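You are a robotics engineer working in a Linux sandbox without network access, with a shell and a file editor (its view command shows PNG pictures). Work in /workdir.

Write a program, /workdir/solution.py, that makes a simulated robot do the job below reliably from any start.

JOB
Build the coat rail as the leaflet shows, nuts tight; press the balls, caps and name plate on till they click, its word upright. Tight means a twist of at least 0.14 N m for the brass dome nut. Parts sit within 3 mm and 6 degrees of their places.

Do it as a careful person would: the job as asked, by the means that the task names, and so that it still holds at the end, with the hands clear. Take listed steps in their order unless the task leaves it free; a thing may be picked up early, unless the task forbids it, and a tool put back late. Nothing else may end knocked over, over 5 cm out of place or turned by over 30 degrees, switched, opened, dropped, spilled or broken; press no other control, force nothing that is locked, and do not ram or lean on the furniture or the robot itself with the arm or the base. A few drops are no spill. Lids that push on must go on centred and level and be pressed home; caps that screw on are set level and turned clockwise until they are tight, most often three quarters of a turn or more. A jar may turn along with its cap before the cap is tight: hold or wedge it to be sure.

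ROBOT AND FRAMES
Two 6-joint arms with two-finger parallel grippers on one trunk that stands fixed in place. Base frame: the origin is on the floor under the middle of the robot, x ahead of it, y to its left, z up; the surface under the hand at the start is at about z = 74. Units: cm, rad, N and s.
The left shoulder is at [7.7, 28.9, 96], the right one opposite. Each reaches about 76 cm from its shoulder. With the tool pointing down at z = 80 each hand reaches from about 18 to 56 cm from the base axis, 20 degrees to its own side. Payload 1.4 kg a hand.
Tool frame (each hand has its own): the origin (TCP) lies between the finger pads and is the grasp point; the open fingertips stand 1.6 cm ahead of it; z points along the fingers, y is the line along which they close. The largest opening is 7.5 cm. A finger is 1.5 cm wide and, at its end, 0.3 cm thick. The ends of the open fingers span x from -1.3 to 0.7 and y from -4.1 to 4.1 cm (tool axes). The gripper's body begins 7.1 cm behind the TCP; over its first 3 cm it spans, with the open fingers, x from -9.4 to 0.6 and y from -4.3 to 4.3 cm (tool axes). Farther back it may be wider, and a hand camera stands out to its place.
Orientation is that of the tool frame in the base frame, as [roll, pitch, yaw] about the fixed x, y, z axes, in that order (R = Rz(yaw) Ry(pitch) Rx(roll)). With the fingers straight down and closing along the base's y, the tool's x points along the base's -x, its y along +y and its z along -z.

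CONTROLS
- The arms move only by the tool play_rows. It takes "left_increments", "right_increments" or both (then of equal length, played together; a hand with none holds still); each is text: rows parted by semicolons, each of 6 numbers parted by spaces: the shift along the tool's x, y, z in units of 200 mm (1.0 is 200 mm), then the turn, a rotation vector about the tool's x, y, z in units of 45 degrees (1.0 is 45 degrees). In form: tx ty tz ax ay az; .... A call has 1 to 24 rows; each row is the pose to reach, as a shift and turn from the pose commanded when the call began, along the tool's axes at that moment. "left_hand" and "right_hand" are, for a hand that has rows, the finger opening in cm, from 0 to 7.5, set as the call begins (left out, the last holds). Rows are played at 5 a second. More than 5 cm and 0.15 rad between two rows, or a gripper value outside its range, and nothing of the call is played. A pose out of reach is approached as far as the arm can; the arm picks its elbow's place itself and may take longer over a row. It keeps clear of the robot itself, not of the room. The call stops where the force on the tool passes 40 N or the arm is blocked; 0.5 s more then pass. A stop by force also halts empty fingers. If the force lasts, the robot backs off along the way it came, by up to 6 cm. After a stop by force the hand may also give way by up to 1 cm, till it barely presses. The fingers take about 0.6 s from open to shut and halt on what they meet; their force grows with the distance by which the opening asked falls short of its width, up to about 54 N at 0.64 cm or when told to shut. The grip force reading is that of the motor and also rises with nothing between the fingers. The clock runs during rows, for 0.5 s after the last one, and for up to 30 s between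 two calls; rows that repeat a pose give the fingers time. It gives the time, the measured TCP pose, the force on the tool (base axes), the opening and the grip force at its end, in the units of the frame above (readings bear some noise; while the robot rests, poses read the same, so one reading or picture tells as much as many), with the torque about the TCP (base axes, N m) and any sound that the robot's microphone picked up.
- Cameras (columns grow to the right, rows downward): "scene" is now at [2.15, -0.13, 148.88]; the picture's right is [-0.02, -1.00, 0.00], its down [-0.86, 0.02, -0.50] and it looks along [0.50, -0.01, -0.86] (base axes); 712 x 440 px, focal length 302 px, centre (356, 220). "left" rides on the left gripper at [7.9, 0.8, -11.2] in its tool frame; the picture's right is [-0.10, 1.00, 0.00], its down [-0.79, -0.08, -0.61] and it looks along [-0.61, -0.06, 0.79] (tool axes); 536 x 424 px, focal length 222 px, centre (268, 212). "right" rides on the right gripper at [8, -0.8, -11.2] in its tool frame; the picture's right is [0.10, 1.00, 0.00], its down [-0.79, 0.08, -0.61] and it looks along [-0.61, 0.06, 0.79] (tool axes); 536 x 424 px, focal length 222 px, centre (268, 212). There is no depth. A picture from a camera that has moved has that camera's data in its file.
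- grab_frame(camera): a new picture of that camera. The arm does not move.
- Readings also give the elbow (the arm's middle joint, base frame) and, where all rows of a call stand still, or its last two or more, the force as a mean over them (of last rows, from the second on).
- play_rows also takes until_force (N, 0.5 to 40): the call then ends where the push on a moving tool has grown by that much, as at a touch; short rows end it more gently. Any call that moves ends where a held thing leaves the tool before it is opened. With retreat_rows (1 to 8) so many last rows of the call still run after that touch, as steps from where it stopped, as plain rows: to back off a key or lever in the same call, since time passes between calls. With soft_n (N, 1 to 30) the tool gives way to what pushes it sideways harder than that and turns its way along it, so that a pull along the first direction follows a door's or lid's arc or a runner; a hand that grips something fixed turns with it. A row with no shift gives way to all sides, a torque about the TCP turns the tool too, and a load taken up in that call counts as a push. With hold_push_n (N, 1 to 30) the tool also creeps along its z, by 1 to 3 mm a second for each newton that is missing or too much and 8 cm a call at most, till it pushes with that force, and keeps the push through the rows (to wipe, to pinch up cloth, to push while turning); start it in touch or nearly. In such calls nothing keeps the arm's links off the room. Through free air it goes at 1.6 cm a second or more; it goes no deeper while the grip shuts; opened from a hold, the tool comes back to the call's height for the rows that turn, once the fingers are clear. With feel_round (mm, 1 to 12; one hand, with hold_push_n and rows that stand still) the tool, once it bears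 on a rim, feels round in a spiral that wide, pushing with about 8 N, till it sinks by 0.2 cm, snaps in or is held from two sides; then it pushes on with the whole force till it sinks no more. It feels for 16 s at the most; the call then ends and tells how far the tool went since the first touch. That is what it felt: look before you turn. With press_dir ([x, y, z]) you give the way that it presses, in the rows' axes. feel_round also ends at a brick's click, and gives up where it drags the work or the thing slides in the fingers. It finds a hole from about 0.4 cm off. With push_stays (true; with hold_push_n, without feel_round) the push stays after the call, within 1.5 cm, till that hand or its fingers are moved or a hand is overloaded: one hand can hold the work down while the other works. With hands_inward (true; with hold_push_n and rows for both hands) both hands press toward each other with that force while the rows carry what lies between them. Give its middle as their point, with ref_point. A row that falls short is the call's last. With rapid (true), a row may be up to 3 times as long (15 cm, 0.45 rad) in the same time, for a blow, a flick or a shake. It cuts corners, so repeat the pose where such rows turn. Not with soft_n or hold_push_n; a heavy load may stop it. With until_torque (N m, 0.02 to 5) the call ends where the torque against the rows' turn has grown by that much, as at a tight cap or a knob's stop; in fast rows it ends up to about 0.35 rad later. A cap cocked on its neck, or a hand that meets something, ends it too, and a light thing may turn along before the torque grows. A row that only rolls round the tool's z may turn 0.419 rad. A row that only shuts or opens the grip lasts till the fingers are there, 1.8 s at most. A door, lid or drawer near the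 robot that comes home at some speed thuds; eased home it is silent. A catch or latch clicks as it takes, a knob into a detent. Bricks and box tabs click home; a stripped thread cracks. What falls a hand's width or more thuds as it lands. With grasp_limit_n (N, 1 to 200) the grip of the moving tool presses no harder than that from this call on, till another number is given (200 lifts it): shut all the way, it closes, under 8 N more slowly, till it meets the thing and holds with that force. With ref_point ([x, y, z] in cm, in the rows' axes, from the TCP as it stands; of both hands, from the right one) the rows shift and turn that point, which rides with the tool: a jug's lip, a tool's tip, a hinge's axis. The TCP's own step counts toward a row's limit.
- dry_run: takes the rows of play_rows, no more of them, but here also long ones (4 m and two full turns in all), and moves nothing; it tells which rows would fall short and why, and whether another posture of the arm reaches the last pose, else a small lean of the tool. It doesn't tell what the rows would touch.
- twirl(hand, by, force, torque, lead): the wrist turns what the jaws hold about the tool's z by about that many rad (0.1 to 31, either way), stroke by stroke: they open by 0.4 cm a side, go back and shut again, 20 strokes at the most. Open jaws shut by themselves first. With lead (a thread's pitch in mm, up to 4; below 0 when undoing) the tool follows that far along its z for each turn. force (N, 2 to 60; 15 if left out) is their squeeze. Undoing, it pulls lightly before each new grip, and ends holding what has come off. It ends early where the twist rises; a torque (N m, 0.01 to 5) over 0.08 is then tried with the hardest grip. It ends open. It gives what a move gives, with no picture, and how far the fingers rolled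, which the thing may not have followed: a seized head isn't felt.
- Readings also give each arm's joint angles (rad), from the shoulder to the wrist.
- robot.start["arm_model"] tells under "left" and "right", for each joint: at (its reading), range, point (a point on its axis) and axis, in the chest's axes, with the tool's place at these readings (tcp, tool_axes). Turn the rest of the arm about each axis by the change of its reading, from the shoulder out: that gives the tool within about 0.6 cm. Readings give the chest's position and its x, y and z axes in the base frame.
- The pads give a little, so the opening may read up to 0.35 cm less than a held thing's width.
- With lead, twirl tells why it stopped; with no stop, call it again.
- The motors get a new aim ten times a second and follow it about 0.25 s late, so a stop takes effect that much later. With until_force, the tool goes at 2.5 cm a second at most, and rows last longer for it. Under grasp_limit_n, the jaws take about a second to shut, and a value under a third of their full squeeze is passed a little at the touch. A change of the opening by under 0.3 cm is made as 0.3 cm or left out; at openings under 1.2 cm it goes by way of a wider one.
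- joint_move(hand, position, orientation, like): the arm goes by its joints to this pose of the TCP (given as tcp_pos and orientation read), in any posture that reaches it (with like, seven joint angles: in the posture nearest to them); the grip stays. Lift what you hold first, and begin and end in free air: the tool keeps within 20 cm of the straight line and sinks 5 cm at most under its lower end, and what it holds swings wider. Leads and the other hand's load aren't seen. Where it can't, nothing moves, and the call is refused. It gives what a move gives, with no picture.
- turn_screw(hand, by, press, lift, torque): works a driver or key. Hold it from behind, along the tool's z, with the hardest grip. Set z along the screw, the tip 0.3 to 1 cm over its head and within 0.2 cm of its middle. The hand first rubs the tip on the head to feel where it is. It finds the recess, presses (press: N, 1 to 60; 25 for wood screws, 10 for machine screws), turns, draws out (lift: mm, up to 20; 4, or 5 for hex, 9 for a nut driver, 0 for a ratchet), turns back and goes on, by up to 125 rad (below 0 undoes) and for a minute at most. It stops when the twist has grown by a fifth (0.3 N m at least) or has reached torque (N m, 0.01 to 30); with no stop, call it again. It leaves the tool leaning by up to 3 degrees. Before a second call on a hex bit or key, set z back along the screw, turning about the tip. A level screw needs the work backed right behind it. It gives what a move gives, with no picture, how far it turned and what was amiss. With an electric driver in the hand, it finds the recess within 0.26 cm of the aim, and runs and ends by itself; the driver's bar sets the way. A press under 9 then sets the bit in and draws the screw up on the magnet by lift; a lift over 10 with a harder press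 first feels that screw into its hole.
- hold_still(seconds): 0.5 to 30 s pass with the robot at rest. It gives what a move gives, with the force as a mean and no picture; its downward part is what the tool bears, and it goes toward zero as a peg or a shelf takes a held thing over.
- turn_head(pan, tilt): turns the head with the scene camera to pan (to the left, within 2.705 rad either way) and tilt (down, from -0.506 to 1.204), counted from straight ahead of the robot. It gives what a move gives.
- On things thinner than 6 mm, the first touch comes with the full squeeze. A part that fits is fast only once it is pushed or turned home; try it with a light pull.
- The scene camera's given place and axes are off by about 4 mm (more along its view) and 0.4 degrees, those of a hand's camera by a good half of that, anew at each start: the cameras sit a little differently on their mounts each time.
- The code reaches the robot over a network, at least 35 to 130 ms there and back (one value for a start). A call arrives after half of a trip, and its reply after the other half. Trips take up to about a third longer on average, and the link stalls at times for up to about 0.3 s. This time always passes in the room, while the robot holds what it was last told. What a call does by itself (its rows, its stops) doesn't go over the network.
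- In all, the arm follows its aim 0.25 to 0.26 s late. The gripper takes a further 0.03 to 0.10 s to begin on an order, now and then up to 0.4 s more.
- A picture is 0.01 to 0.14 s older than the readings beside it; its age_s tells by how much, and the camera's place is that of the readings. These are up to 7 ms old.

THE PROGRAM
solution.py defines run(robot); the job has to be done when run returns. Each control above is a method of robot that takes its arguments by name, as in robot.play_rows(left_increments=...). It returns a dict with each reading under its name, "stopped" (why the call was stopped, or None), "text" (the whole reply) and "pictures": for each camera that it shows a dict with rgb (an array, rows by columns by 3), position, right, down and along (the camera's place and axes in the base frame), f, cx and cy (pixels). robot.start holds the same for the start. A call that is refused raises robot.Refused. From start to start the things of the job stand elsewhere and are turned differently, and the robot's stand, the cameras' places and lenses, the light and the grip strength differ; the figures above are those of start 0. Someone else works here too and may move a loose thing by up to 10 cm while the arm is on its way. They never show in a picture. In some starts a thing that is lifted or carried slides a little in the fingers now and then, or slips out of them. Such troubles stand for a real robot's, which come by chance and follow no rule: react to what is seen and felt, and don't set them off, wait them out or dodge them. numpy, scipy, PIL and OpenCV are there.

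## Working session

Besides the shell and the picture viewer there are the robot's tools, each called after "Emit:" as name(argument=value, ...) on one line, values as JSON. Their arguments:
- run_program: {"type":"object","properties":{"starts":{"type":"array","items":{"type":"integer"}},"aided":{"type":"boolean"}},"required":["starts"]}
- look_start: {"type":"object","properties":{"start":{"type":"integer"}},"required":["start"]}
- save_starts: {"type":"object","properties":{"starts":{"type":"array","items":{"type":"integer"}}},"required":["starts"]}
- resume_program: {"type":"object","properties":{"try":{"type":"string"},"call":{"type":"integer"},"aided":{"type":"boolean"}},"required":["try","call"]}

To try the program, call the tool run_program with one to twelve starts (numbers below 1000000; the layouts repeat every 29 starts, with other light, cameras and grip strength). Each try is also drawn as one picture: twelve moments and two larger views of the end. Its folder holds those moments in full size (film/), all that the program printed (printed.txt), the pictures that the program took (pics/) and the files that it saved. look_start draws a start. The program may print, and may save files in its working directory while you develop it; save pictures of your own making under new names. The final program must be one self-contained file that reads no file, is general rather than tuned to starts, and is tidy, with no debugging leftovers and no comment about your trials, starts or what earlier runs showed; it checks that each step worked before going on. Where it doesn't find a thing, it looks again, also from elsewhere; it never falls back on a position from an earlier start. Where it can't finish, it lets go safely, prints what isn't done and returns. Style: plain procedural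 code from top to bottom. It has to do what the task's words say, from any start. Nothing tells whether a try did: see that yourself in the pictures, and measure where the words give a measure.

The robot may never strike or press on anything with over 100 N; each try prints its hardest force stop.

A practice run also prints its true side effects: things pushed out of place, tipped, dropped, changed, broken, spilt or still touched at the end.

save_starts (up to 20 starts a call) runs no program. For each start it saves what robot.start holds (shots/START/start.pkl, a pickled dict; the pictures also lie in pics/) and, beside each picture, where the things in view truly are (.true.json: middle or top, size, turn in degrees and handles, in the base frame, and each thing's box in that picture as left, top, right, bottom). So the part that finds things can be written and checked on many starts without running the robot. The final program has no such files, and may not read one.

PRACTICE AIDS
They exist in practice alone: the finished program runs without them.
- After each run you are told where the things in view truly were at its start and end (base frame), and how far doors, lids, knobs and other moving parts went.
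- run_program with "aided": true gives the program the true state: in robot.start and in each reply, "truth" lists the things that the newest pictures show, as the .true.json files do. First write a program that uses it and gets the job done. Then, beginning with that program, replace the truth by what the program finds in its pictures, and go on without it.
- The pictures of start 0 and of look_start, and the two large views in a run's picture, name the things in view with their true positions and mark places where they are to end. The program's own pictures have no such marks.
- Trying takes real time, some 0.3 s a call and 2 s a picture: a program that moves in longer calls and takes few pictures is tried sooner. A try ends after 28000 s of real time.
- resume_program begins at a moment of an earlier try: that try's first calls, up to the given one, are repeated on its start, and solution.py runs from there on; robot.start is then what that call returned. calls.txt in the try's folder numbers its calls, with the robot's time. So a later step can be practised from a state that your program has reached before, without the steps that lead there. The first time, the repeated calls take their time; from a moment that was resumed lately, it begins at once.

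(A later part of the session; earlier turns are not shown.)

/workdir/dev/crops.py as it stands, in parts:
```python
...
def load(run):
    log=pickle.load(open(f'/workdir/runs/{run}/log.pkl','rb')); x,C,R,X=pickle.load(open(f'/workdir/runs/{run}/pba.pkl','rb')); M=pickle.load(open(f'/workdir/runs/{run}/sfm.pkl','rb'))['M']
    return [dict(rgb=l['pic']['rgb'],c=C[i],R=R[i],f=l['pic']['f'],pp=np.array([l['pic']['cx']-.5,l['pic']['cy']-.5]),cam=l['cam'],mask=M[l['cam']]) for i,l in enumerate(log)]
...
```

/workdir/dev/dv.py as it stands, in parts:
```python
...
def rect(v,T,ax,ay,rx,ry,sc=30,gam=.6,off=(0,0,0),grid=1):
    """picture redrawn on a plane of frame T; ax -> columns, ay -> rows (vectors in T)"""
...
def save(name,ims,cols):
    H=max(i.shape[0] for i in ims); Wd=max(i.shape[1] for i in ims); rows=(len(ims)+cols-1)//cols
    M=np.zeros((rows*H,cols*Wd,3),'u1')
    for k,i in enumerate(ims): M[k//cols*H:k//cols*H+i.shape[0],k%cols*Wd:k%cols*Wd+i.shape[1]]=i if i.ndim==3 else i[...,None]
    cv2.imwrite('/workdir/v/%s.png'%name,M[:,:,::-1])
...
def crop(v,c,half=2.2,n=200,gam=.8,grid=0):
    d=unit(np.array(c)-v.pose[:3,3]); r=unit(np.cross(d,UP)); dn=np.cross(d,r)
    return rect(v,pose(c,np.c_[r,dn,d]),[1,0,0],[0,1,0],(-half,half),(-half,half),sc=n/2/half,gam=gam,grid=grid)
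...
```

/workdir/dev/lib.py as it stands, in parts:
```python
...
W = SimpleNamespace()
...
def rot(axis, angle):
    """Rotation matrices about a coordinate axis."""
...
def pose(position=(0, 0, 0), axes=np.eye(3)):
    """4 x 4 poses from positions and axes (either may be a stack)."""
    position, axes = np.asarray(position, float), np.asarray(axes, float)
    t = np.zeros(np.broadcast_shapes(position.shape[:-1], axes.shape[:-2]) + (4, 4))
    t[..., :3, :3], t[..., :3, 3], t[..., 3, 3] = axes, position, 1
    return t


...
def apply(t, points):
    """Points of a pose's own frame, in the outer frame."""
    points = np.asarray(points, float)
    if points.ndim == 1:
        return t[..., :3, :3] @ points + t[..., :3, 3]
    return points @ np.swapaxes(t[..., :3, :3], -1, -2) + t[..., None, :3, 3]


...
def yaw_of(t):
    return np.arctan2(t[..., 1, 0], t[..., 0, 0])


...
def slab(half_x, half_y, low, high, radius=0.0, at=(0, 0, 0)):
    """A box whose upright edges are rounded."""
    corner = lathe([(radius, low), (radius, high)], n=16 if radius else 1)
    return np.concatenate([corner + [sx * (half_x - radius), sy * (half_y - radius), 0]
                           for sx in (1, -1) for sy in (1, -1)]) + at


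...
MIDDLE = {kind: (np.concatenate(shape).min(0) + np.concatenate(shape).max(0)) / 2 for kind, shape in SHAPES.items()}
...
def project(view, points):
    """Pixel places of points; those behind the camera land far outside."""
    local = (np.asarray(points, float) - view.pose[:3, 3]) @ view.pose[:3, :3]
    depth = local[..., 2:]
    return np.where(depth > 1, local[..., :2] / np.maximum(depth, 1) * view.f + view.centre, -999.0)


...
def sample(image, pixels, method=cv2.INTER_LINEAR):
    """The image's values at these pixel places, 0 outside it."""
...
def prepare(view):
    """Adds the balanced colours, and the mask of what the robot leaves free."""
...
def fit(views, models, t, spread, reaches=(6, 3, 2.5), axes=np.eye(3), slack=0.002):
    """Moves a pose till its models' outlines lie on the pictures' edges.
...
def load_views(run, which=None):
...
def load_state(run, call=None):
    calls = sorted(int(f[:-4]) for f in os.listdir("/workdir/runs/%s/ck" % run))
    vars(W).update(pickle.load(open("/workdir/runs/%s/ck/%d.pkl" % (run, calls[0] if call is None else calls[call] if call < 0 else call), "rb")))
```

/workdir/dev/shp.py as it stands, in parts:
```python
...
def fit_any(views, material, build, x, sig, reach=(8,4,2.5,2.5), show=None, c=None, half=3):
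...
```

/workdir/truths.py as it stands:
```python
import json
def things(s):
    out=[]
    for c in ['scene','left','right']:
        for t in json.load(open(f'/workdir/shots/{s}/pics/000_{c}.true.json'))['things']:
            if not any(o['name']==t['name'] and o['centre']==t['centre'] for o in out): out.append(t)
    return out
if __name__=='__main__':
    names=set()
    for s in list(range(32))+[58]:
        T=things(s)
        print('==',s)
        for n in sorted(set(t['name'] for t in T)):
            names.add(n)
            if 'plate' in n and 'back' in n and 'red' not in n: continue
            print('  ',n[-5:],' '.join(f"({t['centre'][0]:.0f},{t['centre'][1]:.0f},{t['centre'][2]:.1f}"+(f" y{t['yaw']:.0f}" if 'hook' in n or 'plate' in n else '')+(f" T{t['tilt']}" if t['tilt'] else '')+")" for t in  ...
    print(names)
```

```bash
cd /workdir; cat dev/x3.py dev/x4.py dev/x5.py | head -150
```

```text
def about(t, centre, angle):
    return pose(centre, rot(2, angle)) @ shifted(t, -centre)

def main(robot):
    restore(robot, "015_start0", 142)
    h = "left"
    snap(h, "first"); tr("hook")
    go(h, shifted(tool(h), [-8, 0, 3]))
    rel = xpick(h, "nut", pose([37.3, -23.3, 74]), -1.04, 0.75, 0.15, looks=((-0.2, 0.1), (0, 0)))
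    xput(h, pose([42, 36, 74], rot(2, rel + 0.0)))
    rel = xpick(h, "nut", pose([42, 36, 74]), 0.0, 0.3, 0.25)
    W.rel = rel
    goal = W.rail @ pose([STUD_X, 14.5, 0.83], rot(2, rel + 0.7)) @ inverse(W.held)
    go(h, shifted(tool(h), [0, 0, 4]))
    go(h, shifted(goal, [0, 0, 8]))
    play(h, line(aimed(h), shifted(goal, [0, 0, 1.2]), 1.5))
    settle(h, shifted(goal, [0, 0, 1.2]))
    st(h, "hover")
    v = snap(h, "hover")
    W.goal = goal
    checkpoint("hover")
    for z in np.arange(0.8, -0.3, -0.2):
        play(h, [shifted(goal, [0, 0, z])], free=False)
        st(h, "z %.2f" % z)
        if force(h)[2] > 5:
            break
    snap(h, "in"); tr("nut")
    checkpoint("on")
    c = apply(W.rail, [STUD_X, 14.5, 0])
    for k in range(8):
        t0 = aimed(h)
        for part in range(3):
            play(h, [about(t0, c, -a) for a in np.arange(1, 5) * 0.12 + part * 0.48], free=False)
            st(h, "stroke %d" % k)
        snap(h, "s%d" % k); note([(t["centre"], t["yaw"], t["tilt"]) for t in D.truth if "nut" in t["name"] and t["centre"][2] > 77])
        z = tool(h)[2, 3]
        t0 = shifted(t0, [0, 0, z - t0[2, 3]])
        play(h, [about(t0, c, -1.44)] * 2, 3.2)
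        play(h, [about(t0, c, -a) for a in np.linspace(1.44, 0, 11)[1:]] + [t0])
        play(h, [t0] * 2, 0, free=False)
        play(h, [shifted(t0, [0, 0, -0.25])], free=False)
        st(h, "again")

def run(robot):
    harness(robot, main)

def main(robot):
    restore(robot, "017_start0", 180)
    h = "left"
    c = apply(W.rail, [STUD_X, 14.5, 0])
    t0 = aimed(h)
    play(h, [about(t0, c, -a) for a in np.linspace(0, 1.5, 12)[1:]], free=False)
    st(h, "first")
    t0 = shifted(t0, [0, 0, tool(h)[2, 3] - t0[2, 3]])
    t0 = about(t0, c, 0.15)
    span = 1.7
    for k in range(40):
        play(h, [aimed(h)] * 1 + [about(t0, c, -a) for a in np.linspace(span, 0, 6)[1:]], 3.2, rapid=True, free=False)
        ok = play(h, [t0] * 3 + [about(t0, c, -a) for a in np.linspace(0, span, 8)[1:]], 0, rapid=True, free=False, until_torque=0.14)
        st(h, "stroke %d" % k)
        if k % 3 == 0 or not ok:
            snap(h, "s%d" % k); note([(t["centre"], t["yaw"], t["tilt"]) for t in D.truth if "nut" in t["name"] and t["centre"][2] > 77], wrap(yaw_of(tool(h)) - yaw_of(t0)))
        t0 = shifted(t0, [0, 0, -0.08 * span / 6.28])
        if not ok and k > 20:
            break
    checkpoint("seated")
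    t0 = aimed(h)
    for a in np.arange(1, 8) * 0.05:
        play(h, [about(t0, c, -a)], free=False)
        st(h, "tighten %.2f %.3f" % (a, wrap(yaw_of(tool(h)) - yaw_of(t0))))

def run(robot):
    harness(robot, main)

def press(h, goal, deepest, name, limit=36):
    play(h, line(aimed(h), shifted(goal, [0, 0, 1.4]), 1.5))
    settle(h, shifted(goal, [0, 0, 1.4]))
    snap(h, "hover"); note("goal", goal[:3, 3])
    for z in np.arange(1.0, deepest, -0.3):
        ok = play(h, [shifted(goal, [0, 0, z])], free=False)
        st(h, "z %.2f" % z)
        if force(h)[2] > limit or "click" in W.reply["text"] or not ok:
            break
    snap(h, "in")
    play(h, [tool(h)], free=False)
    play(h, [aimed(h)] * 2, gap(h) + 1.5, free=False)
    play(h, line(aimed(h), shifted(goal, [0, 0, 6]), 2))
    snap(h, "after"); note([(t["centre"], t["yaw"], t["tilt"]) for t in D.truth if name in t["name"]])

def main(robot):
    restore(robot, "018_start0", 240)
    h = "left"
    c = apply(W.rail, [STUD_X, 14.5, 0])
    play(h, [aimed(h)], 3.2, free=False)
    play(h, [about(aimed(h), c, 1.4)], free=False)
    play(h, [aimed(h)] * 3, 0, free=False)
    t0 = aimed(h)
    for a in np.arange(1, 15) * 0.1:
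        play(h, [about(t0, c, -a)], free=False)
        st(h, "tighten %.2f %.3f" % (a, wrap(yaw_of(tool(h)) - yaw_of(t0))))
        if round(a * 10) % 3 == 0:
            snap(h, "t"); note([(t["centre"], t["yaw"], t["tilt"]) for t in D.truth if "nut" in t["name"] and t["centre"][2] > 77])
    play(h, [aimed(h)], 3.2, free=False)
    go(h, shifted(tool(h), [0, 0, 9])); go(h, parking(h))
    h = "right"
    rel = xpick(h, "cap", pose([56.2, -35.56, 75.6]), -0.1, 0.35, 0.15)
    goal = W.rail @ pose([0, -19.25, 0], rot(2, rel + 0.4)) @ inverse(W.held)
    go(h, shifted(goal, [0, 0, 5]))
    press(h, goal, -3, "cap")
    P = pose([39.3, -4.68, 74], rot(2, np.radians(84)))
    rel = xpick(h, "name", P, np.radians(84), 0.2, 0.2, 7.2)
    go(h, shifted(tool(h), [0, 0, 1]))
    xput(h, pose([39.3, -12, 74], rot(2, rel + 0.0)), 7.2)
    rel = xpick(h, "name", pose([39.3, -12, 74], rot(2, rel + 0.0)), 0, 0.75, 0.15, 7.2, looks=((0.3, 0), (0, 0)))
    goal = W.rail @ inverse(W.held)
    go(h, shifted(goal, [0, 0, 5]))
    press(h, goal, -3, "name")
    rel = xpick(h, "ball", pose([40.9, -37.3, 74]), -0.2, 0.3, 0.3)
    xput(h, pose([38, -10, 74], rot(2, rel + 0.5)))
    go(h, parking(h))
    h = "left"
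    P = pose([44.74, 45.66, 74], rot(2, np.pi))
    vs = []
    for yaw, pitch in ((1.0, 0.5), (0.4, 0.1), (-0.3, 0.4)):
        go(h, look_pose(apply(P, [-2, 0, 5]), yaw, pitch, 9), 4.0)
        vs.append(snap(h, "hook"))
    P, q = fit(vs, [("hook", SHAPES["hook"])], P, [0.6, 0.6, 0.2, 0.005, 0.005, 0.15], (12, 6, 3, 2.5))
    note("hook", P[:3, 3], turn_of(P[:3, :3]), q)
    rel = xpick(h, "ball", pose([38, -10, 74]), -0.9, 0.3, 0.3)
    goal = pose(apply(P, HOOK_TIP), rot(2, rel + 0.3)) @ inverse(W.held)
    go(h, shifted(tool(h), [0, 0, 5]))
    go(h, shifted(goal, [0, 0, 5]))
    press(h, goal, -3, "ball")

def run(robot):
    harness(robot, main)
```

```bash
cd /workdir/dev; export OMP_NUM_THREADS=1 OPENBLAS_NUM_THREADS=1; cat > t4.py <<'E'
from dv import *
kind=sys.argv[1]; ims=[]
for s in sys.argv[2].split(','):
    run='021_start'+s; load_state(run); V=load_views(run)
    for i,p in enumerate(W.parts):
        if p.kind!=kind: continue
        vs=[v for v in V if v.tag=='part%d'%i]
        if not vs: continue
        c=apply(p.pose,MIDDLE[kind]); T=[t for v in vs for t in v.truth if kind in t['name']]
        if not T: continue
        t=min(T,key=lambda t:np.linalg.norm(np.subtract(t['centre'],c)))
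        for v in (vs+vs)[:3]:
            im=crop(v,t['centre'],1.9 if kind!='name' else 3.6,130,.9); cv2.putText(im,'%s.%d T%d'%(s,i,t['tilt']),(2,11),0,.4,(255,0,0),1); ims.append(im)
save('a',ims,12)
E
python3 t4.py ball 0,5,9,15,22,24; cp ../v/a.png ../v/b.png; python3 t4.py nut 0,5,9,15,22,24
```

```text
(no output)
```

View /workdir/v/b.png

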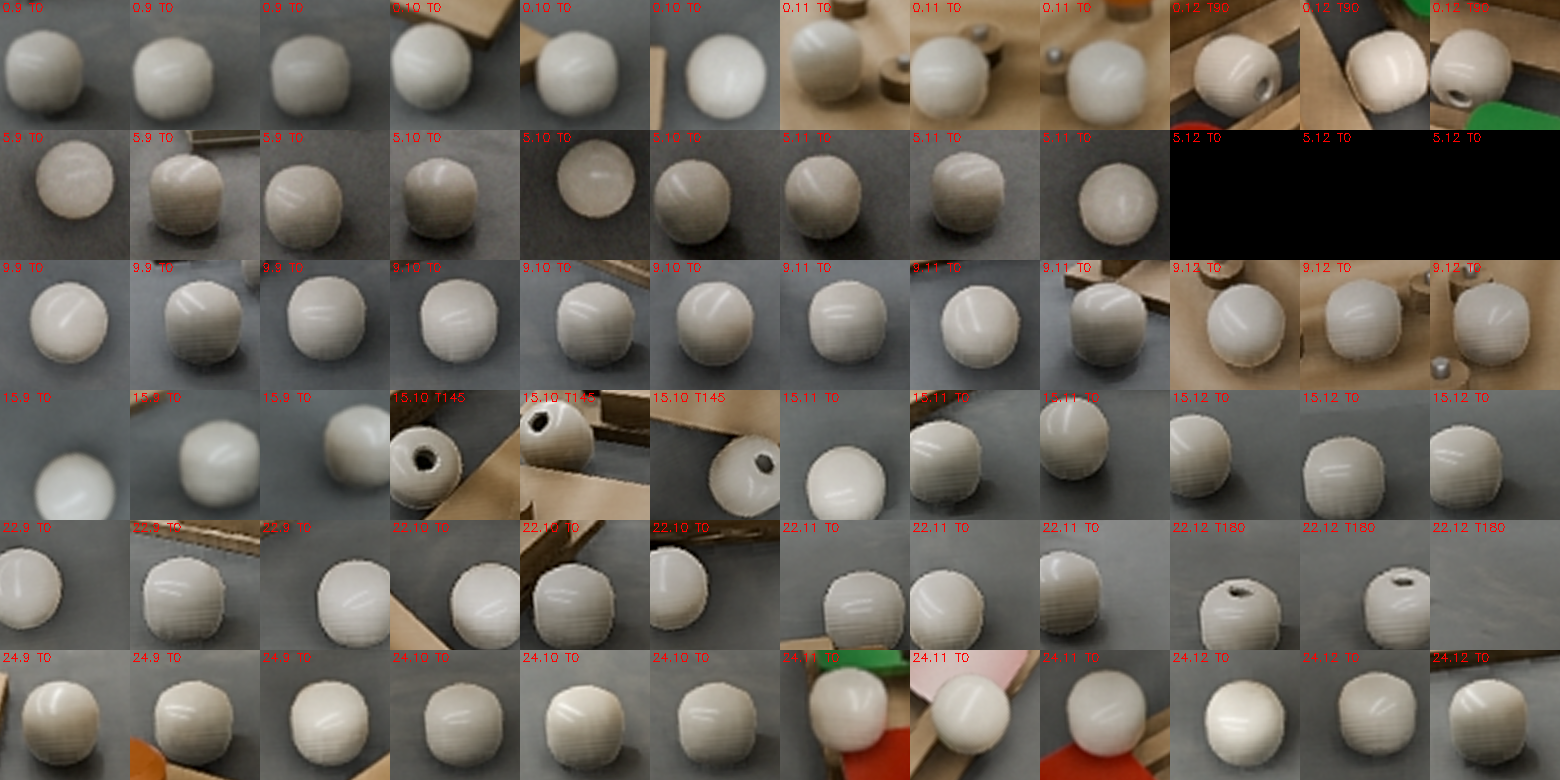

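View /workdir/v/a.png

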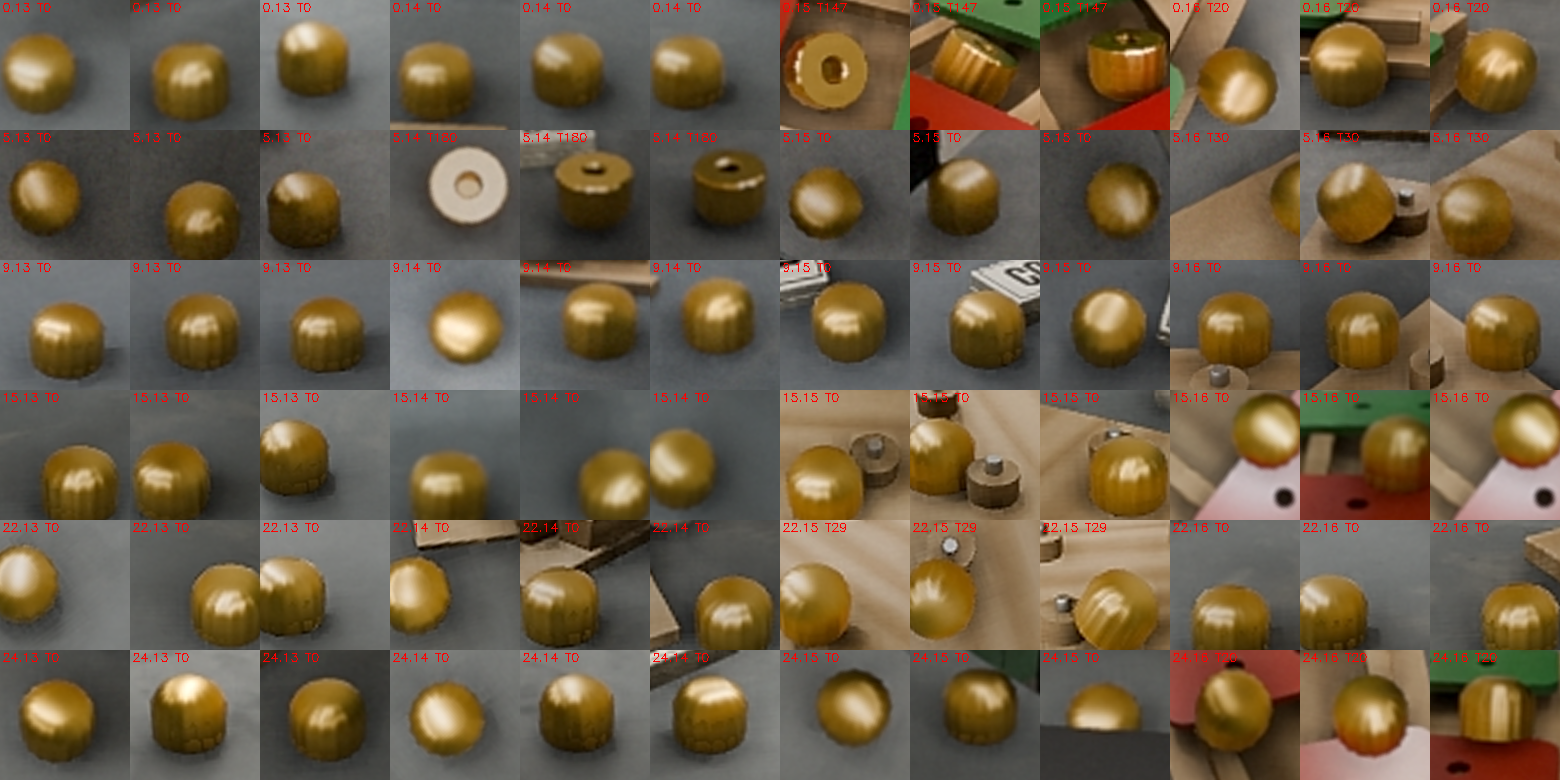

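```bash
cd /workdir/dev; export OMP_NUM_THREADS=1 OPENBLAS_NUM_THREADS=1; cat > t5.py <<'E'
from dv import *
ims=[]
for s in '0,5,9,15,22,24'.split(','):
    run='021_start'+s; load_state(run); V=load_views(run)
    for kind,half in (('name',3.6),('plate',5),('cap',2),('hook',6)):
        for i,p in enumerate(W.parts):
            vs=[v for v in V if v.tag=='part%d'%i]
            if p.kind!=kind or not vs: continue
            for v in (vs+vs+vs)[:3]:
                im=crop(v,apply(p.pose,MIDDLE[kind]),half,130,.9); cv2.putText(im,'%s.%d'%(s,i),(2,11),0,.4,(255,0,0),1); ims.append(im)
            break
save('a',ims,12)
print([t for t in V[-1].truth][:3])
E
python3 t5.py
```

```text
[{'name': 'red back plate', 'centre': [27.0, 24.9, 75.7], 'size': [3.4, 7.8, 0.4], 'yaw': -97.0, 'tilt': 0, 'foot_top_z': [75.5, 75.9]}, {'name': 'swan neck hook', 'centre': [54.5, 36.4, 77.3], 'size': [1.8, 8.4, 6.8], 'yaw': 176.0, 'tilt': 0, 'foot_top_z': [73.9, 80.7]}, {'name': 'yellow back plate', 'centre': [28.7, 38.8, 75.7], 'size': [3.4, 7.8, 0.4], 'yaw': -97.0, 'tilt': 0, 'foot_top_z': [75.5, 75.9]}]
```

View /workdir/v/a.png

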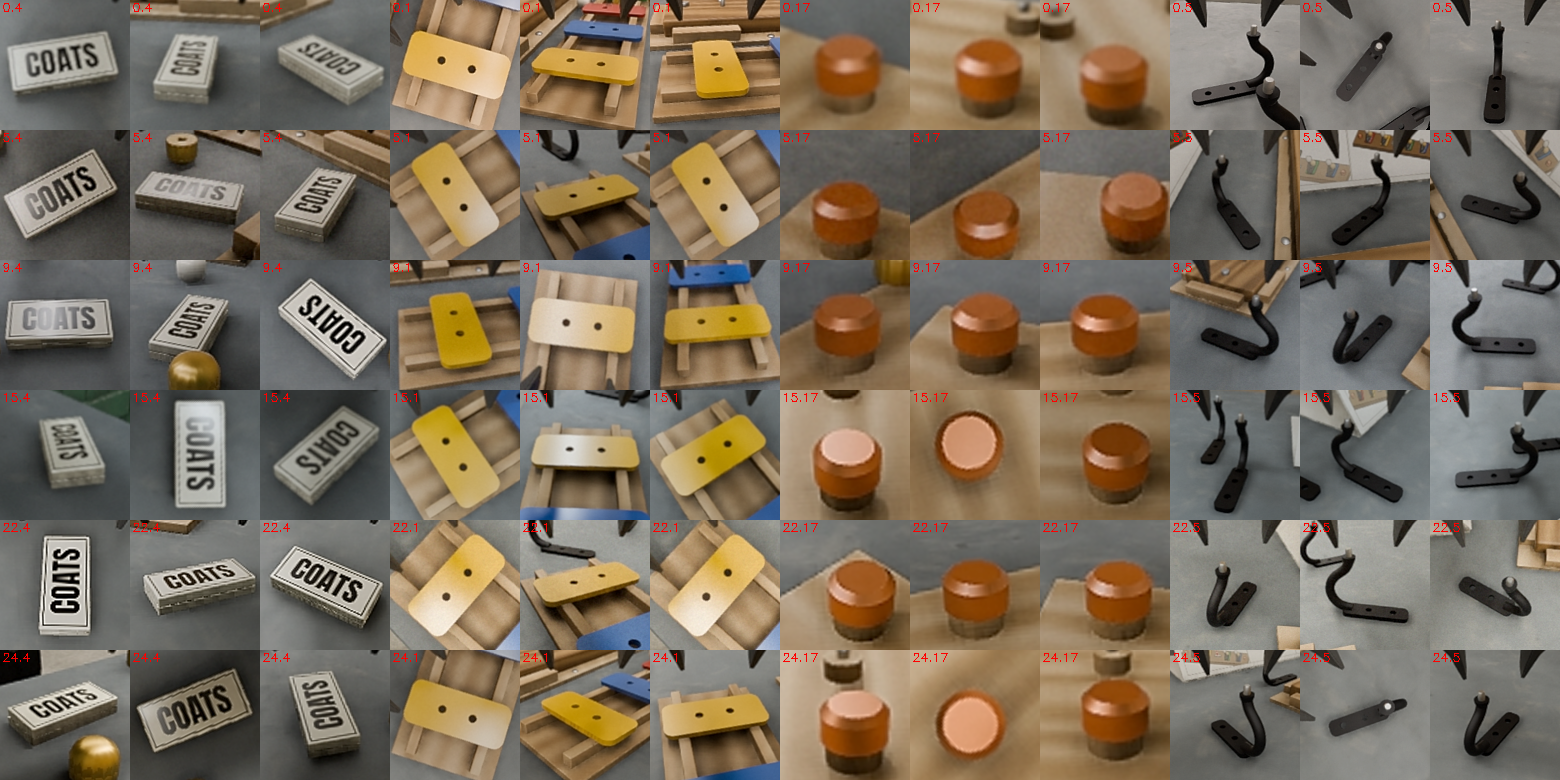

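```bash
cd /workdir/dev; export OMP_NUM_THREADS=1 OPENBLAS_NUM_THREADS=1; cat > t6.py <<'E'
from dv import *
from shp import fit_any, overlay
ims=[]; faces=[]
for s in '0,5,9,15,22,24'.split(','):
    run='021_start'+s; load_state(run); V=load_views(run)
    i=[p.kind for p in W.parts].index('name'); p=W.parts[i]
    vs=[prepare(v) for v in V if v.tag=='part%d'%i]
    t,q=fit(vs,[('name',[slab(1.3,2.77,1,1)])],p.pose,[.6,.6,.5,.002,.002,.2],(12,6,3,2.5))
    b=lambda x:[apply(t@pose(x[:3],rot(2,x[3])),slab(x[4],x[5],1,1))]
    x,qq=fit_any(vs,'name',b,[0,0,0,0,1.3,2.77],[.2,.2,.2,.03,.2,.2],(4,3,2.5,2.5))
    t=t@pose(x[:3],rot(2,x[3]))
    T=[a for v in vs for a in v.truth if 'name' in a['name']][0]
    print(s,t[:3,3],np.degrees(yaw_of(t)),q,x,qq,T['centre'],T['yaw'],T['size'])
    for v in vs:
        ims.append(rect(v,t,[0,-1,0],[-1,0,0],(-3,3),(-1.6,1.6),sc=40,gam=1,off=(0,0,1),grid=0))
    pickle.dump(ims,open('/tmp/faces.pkl','wb'))
    # colours
    for i,p in enumerate(W.parts):
        if p.kind=='ball':
            for v in [prepare(v) for v in V if v.tag=='part%d'%i][1:2]:
                c=project(v,apply(p.pose,MIDDLE['ball'])); r=v.f/np.linalg.norm(p.pose[:3,3]-v.pose[:3,3])
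                a=np.linspace(0,6.28,12,endpoint=False)
                for k in (.55,1.8):
                    col=sample(v.colours,c+k*r*np.c_[np.cos(a),np.sin(a)]); print('   ',k,'val',col[:,1].round(1),'R/B',(col[:,0]/(col[:,2]+1e-6)).round(2))
            break
save('a',ims,6)
E
python3 t6.py
```

```text
Traceback (most recent call last):
  File "/workdir/dev/t6.py", line 12, in <module>
    T=[a for v in vs for a in v.truth if 'name' in a['name']][0]
      ~~~~~~~~~~~~~~~~~~~~~~~~~~~~~~~~~~~~~~~~~~~~~~~~~~~~~~~^^^
IndexError: list index out of range
```

View /workdir/v/a.png

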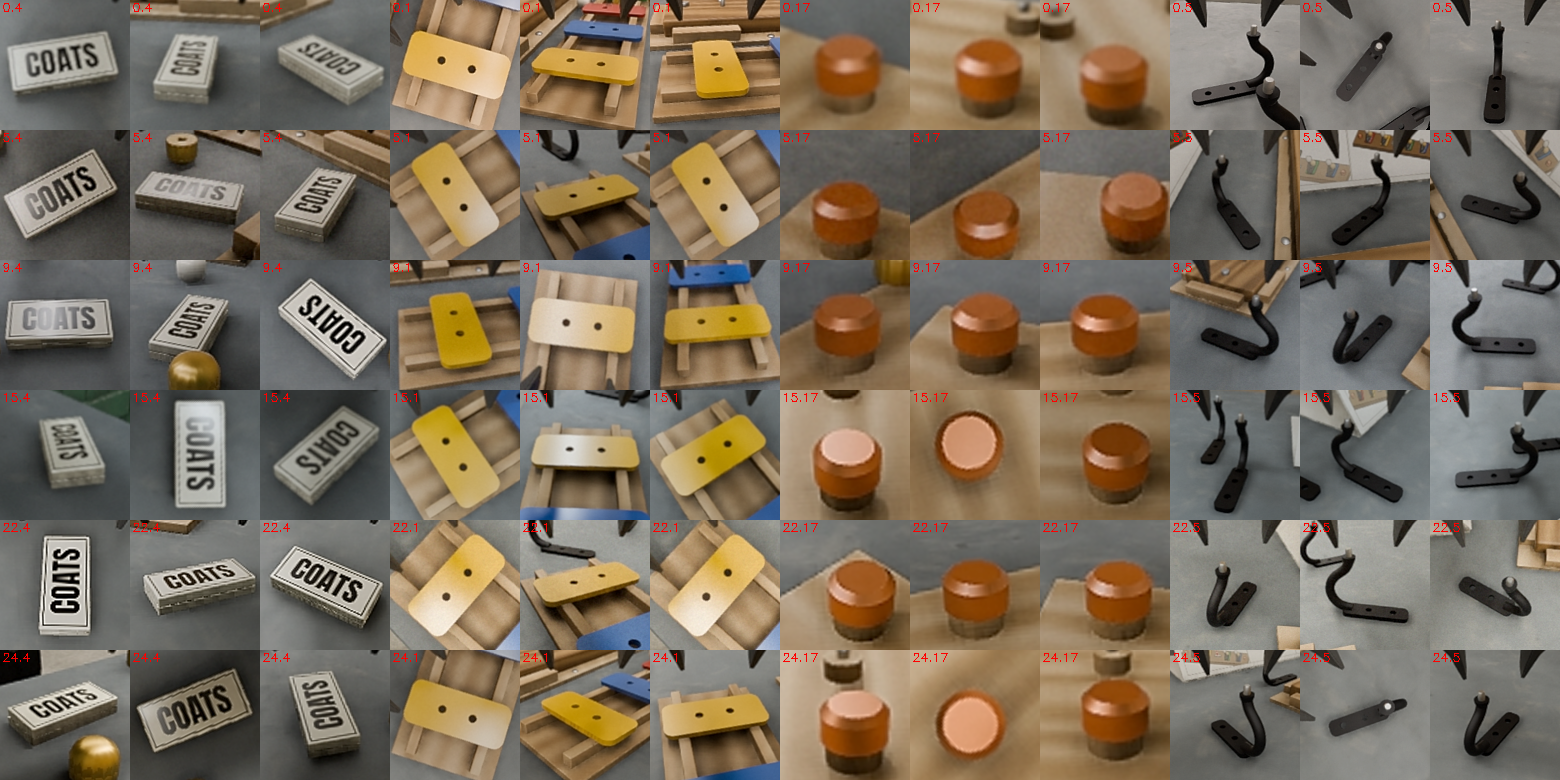

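```bash
cd /workdir/dev; export OMP_NUM_THREADS=1 OPENBLAS_NUM_THREADS=1; sed -i "/T=\[a for v/d; s/,T\['centre'\],T\['yaw'\],T\['size'\])/,{a['name'] for v in V for a in v.truth or []} if s=='0' else '')/" t6.py; python3 t6.py
```

```text
0 [39.318 -4.508 74.206] 87.5256914463297 [0.342 0.636 0.511] [ 0.001  0.011 -0.004 -0.     1.315  2.754] 0.5165802683593739 {'blue back plate', 'green back plate', 'swan neck hook', 'red back plate', 'yellow back plate', 'brass dome nut', 'white ball'}
    0.55 val [1.6 1.6 1.6 1.5 1.5 1.4 1.3 1.2 1.2 1.2 1.3 1.5] R/B [0.98 0.98 1.   1.02 1.02 1.03 1.06 1.08 1.07 1.06 1.04 1.02]
    1.8 val [0.8 0.8 0.8 0.8 0.8 0.7 0.6 0.5 0.4 0.4 0.5 0.6] R/B [0.97 0.95 0.93 0.98 0.99 0.95 0.98 1.01 0.93 0.95 0.97 0.94]
5 [32.166 -2.981 73.723] 117.52911427579045 [0.395 0.537 0.361] [ 0.025 -0.    -0.019  0.003  1.337  2.759] 0.5132695637933496 
    0.55 val [1.  1.3 1.7 1.6 1.5 1.3 1.  0.8 0.7 0.7 0.7 0.8] R/B [1.14 1.   0.93 0.96 1.   1.05 1.18 1.31 1.27 1.26 1.25 1.22]
    1.8 val [1.1 1.1 1.1 0.9 0.4 1.  1.1 0.9 0.6 0.2 0.2 0.9] R/B [0.91 0.9  0.9  1.06 1.35 0.92 0.9  0.93 0.98 1.15 0.99 0.92]
9 [ 45.968 -13.685  74.068] 95.81000444751027 [0.639 0.497 0.497] [ 0.005 -0.015 -0.013 -0.     1.304  2.804] 0.612424029658101 
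    0.55 val [0.7 0.9 1.  1.1 1.  0.8 0.6 0.6 0.5 0.5 0.5 0.6] R/B [0.99 0.95 0.93 0.93 0.96 1.05 1.1  1.09 1.07 1.06 1.02 1.  ]
    1.8 val [0.8 0.9 0.8 0.8 0.7 0.4 0.7 0.6 0.3 0.3 0.4 0.6] R/B [0.81 0.8  0.8  0.82 0.8  0.82 0.8  0.84 0.88 0.86 0.8  0.8 ]
15 [22.853  1.918 74.479] 149.2448937489816 [0.616 0.745 0.422] [-0.     0.016 -0.008 -0.     1.311  2.795] 0.6483291573547575 
    0.55 val [1.5 1.6 1.9 2.  2.1 1.9 1.7 1.6 1.6 1.5 1.4 1.4] R/B [1.11 1.09 1.06 1.03 1.01 1.03 1.05 1.06 1.07 1.09 1.1  1.11]
    1.8 val [0.8 1.  1.  1.  1.2 1.  0.6 0.6 0.7 0.7 0.7 0.7] R/B [0.94 0.93 0.94 0.95 1.03 1.03 0.94 0.92 0.93 0.95 0.98 0.95]
22 [ 35.915 -39.732  74.107] 42.29890092155975 [0.415 0.38  0.373] [-0.011 -0.001  0.012  0.     1.297  2.796] 0.4344852222032636 
    0.55 val [1.2 1.5 1.4 1.6 1.3 1.2 1.  0.8 0.9 0.9 1.  1.1] R/B [1.02 0.98 0.97 0.97 1.01 1.05 1.09 1.14 1.12 1.09 1.07 1.04]
    1.8 val [0.8 0.9 0.9 0.9 0.8 0.9 0.7 0.4 0.4 0.5 0.6 0.7] R/B [0.93 0.93 0.93 0.99 1.   0.93 0.94 1.04 1.05 1.   0.96 0.95]
24 [23.673 -2.323 74.375] 1.9910678544637617 [0.348 0.255 0.369] [ 0.005 -0.003  0.012 -0.     1.306  2.784] 0.34149273032955585 
    0.55 val [1.5 1.6 1.6 1.5 1.4 1.3 1.1 0.9 0.9 0.9 1.  1.2] R/B [0.99 0.96 0.97 1.   1.02 1.07 1.11 1.14 1.18 1.19 1.16 1.09]
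    1.8 val [0.9 0.9 0.9 0.9 0.9 0.8 0.7 0.4 0.2 0.1 0.6 0.6] R/B [0.93 0.92 0.92 0.92 0.92 0.92 0.94 1.05 1.12 3.45 2.4  4.67]
```

View /workdir/v/a.png

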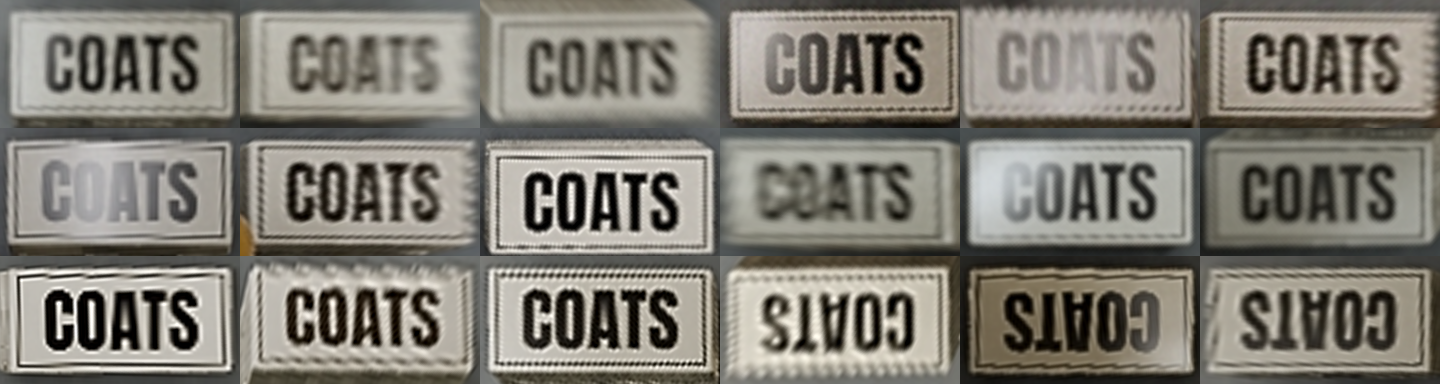

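```bash
cd /workdir/dev; export OMP_NUM_THREADS=1 OPENBLAS_NUM_THREADS=1; cat > t7.py <<'E'
from dv import *
ims=[i.astype('f4').mean(2) for i in pickle.load(open('/tmp/faces.pkl','rb'))]
ref=ims[14]; acc=[]
for k in (0,3,5,7,8,10,11,12,13,14):
    m=np.zeros(ref.shape,'u1'); m[18:-18,18:-18]=1
    w=np.eye(2,3,dtype='f4'); im=ims[k]
    r=cv2.matchTemplate(im,ref[28:-28,35:-35],cv2.TM_CCOEFF_NORMED); y,x=np.unravel_index(r.argmax(),r.shape); w[:,2]=x-35,y-28
    cc,w=cv2.findTransformECC(ref,im,w,cv2.MOTION_AFFINE,(3,100,1e-5),m,5)
    a=cv2.warpAffine(im,w,ref.shape[::-1],flags=cv2.INTER_CUBIC|cv2.WARP_INVERSE_MAP); c=a[28:-28,35:-35]
    acc.append((a-np.percentile(c,8))/(np.percentile(c,92)-np.percentile(c,8))); print(k,cc,w.round(3).ravel())
A=np.mean(acc,0)
row=A[40:90].mean(0); col=A[:,40:200].mean(1)
def dip(p,a,b):
    i=a+p[a:b].argmin(); return i+.5*(p[i-1]-p[i+1])/(p[i-1]-2*p[i]+p[i+1])
l,r,t,b=dip(row,12,30),dip(row,212,228),dip(col,15,28),dip(col,100,114); print(l,r,t,b)
cx,cy=(l+r)/2,(t+b)/2
u,v=np.meshgrid((np.arange(42)-20.5)*4+cx,(np.arange(17)-8)*4+cy)
T=sample(A.astype('f4'),np.dstack([u,v]))
for r in T: print(''.join('#' if x<.3 else '+' if x<.65 else '.' for x in r))
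save('a',[cv2.resize(np.clip(A*220,0,255).astype('u1'),None,fx=3,fy=3)],1)
E
python3 t7.py
```

```text
0 0.9427956751009843 [ 0.991 -0.005  3.239  0.002  0.998  0.304]
3 0.8980017692778172 [ 1.015 -0.001  2.466 -0.008  1.037 -0.729]
5 0.9384178485078851 [ 0.988 -0.01   5.799  0.003  1.014 -0.665]
7 0.9378653782859327 [ 0.988 -0.003  4.643  0.001  1.01  -0.105]
8 0.9599667070750465 [ 0.998 -0.007  1.946 -0.004  1.015 10.056]
10 0.8136492493498524 [ 0.998 -0.006  0.024  0.008  1.007 -1.126]
11 0.9013748803680902 [ 1.     0.002 -2.184 -0.009  0.988  3.745]
12 0.973592432403403 [ 0.986  0.008  2.249 -0.004  1.007  0.738]
13 0.955738898864944 [ 0.987  0.014  3.126  0.008  0.976 -1.47 ]
14 1.0000000045226616 [ 1. -0. -0. -0.  1. -0.]
16.031095998361707 223.69839909672737 19.068159453570843 107.42382878065109
..........................................
...++++....++#++...+++#+..++#++++..+##+...
..+#####..+#####+..+####+.+#####++#####+..
..##++##+.###+##+..+####+.+####+.+##+###..
..##..+#+.##+.+##..+####+...##+..+#+.+##..
..##..+#+.##+.+##..+#+##+...##+..+##+.....
..##..+++.##+.+##..##++##...##+..+###+....
..##......##+.+##..##++##...##+...+###+...
..##......##+.+##..##.+##...##+....+###...
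..##..+...##+.+##..##..##...##+.....+###..
..##..##+.##+.+##..##..##...##+..+++.+##..
..##..##+.##+.+##.+######+..##+..+##..##..
..##..##+.##+.+##.+######+..##+..+##..##..
..###+##+.+##+##+.+##..##+..##+..+##+###..
..+#####..+#####+.+##..##+..##+...#####+..
...++++.....+#+...+++..+++..+++....+##+...
..........................................
```

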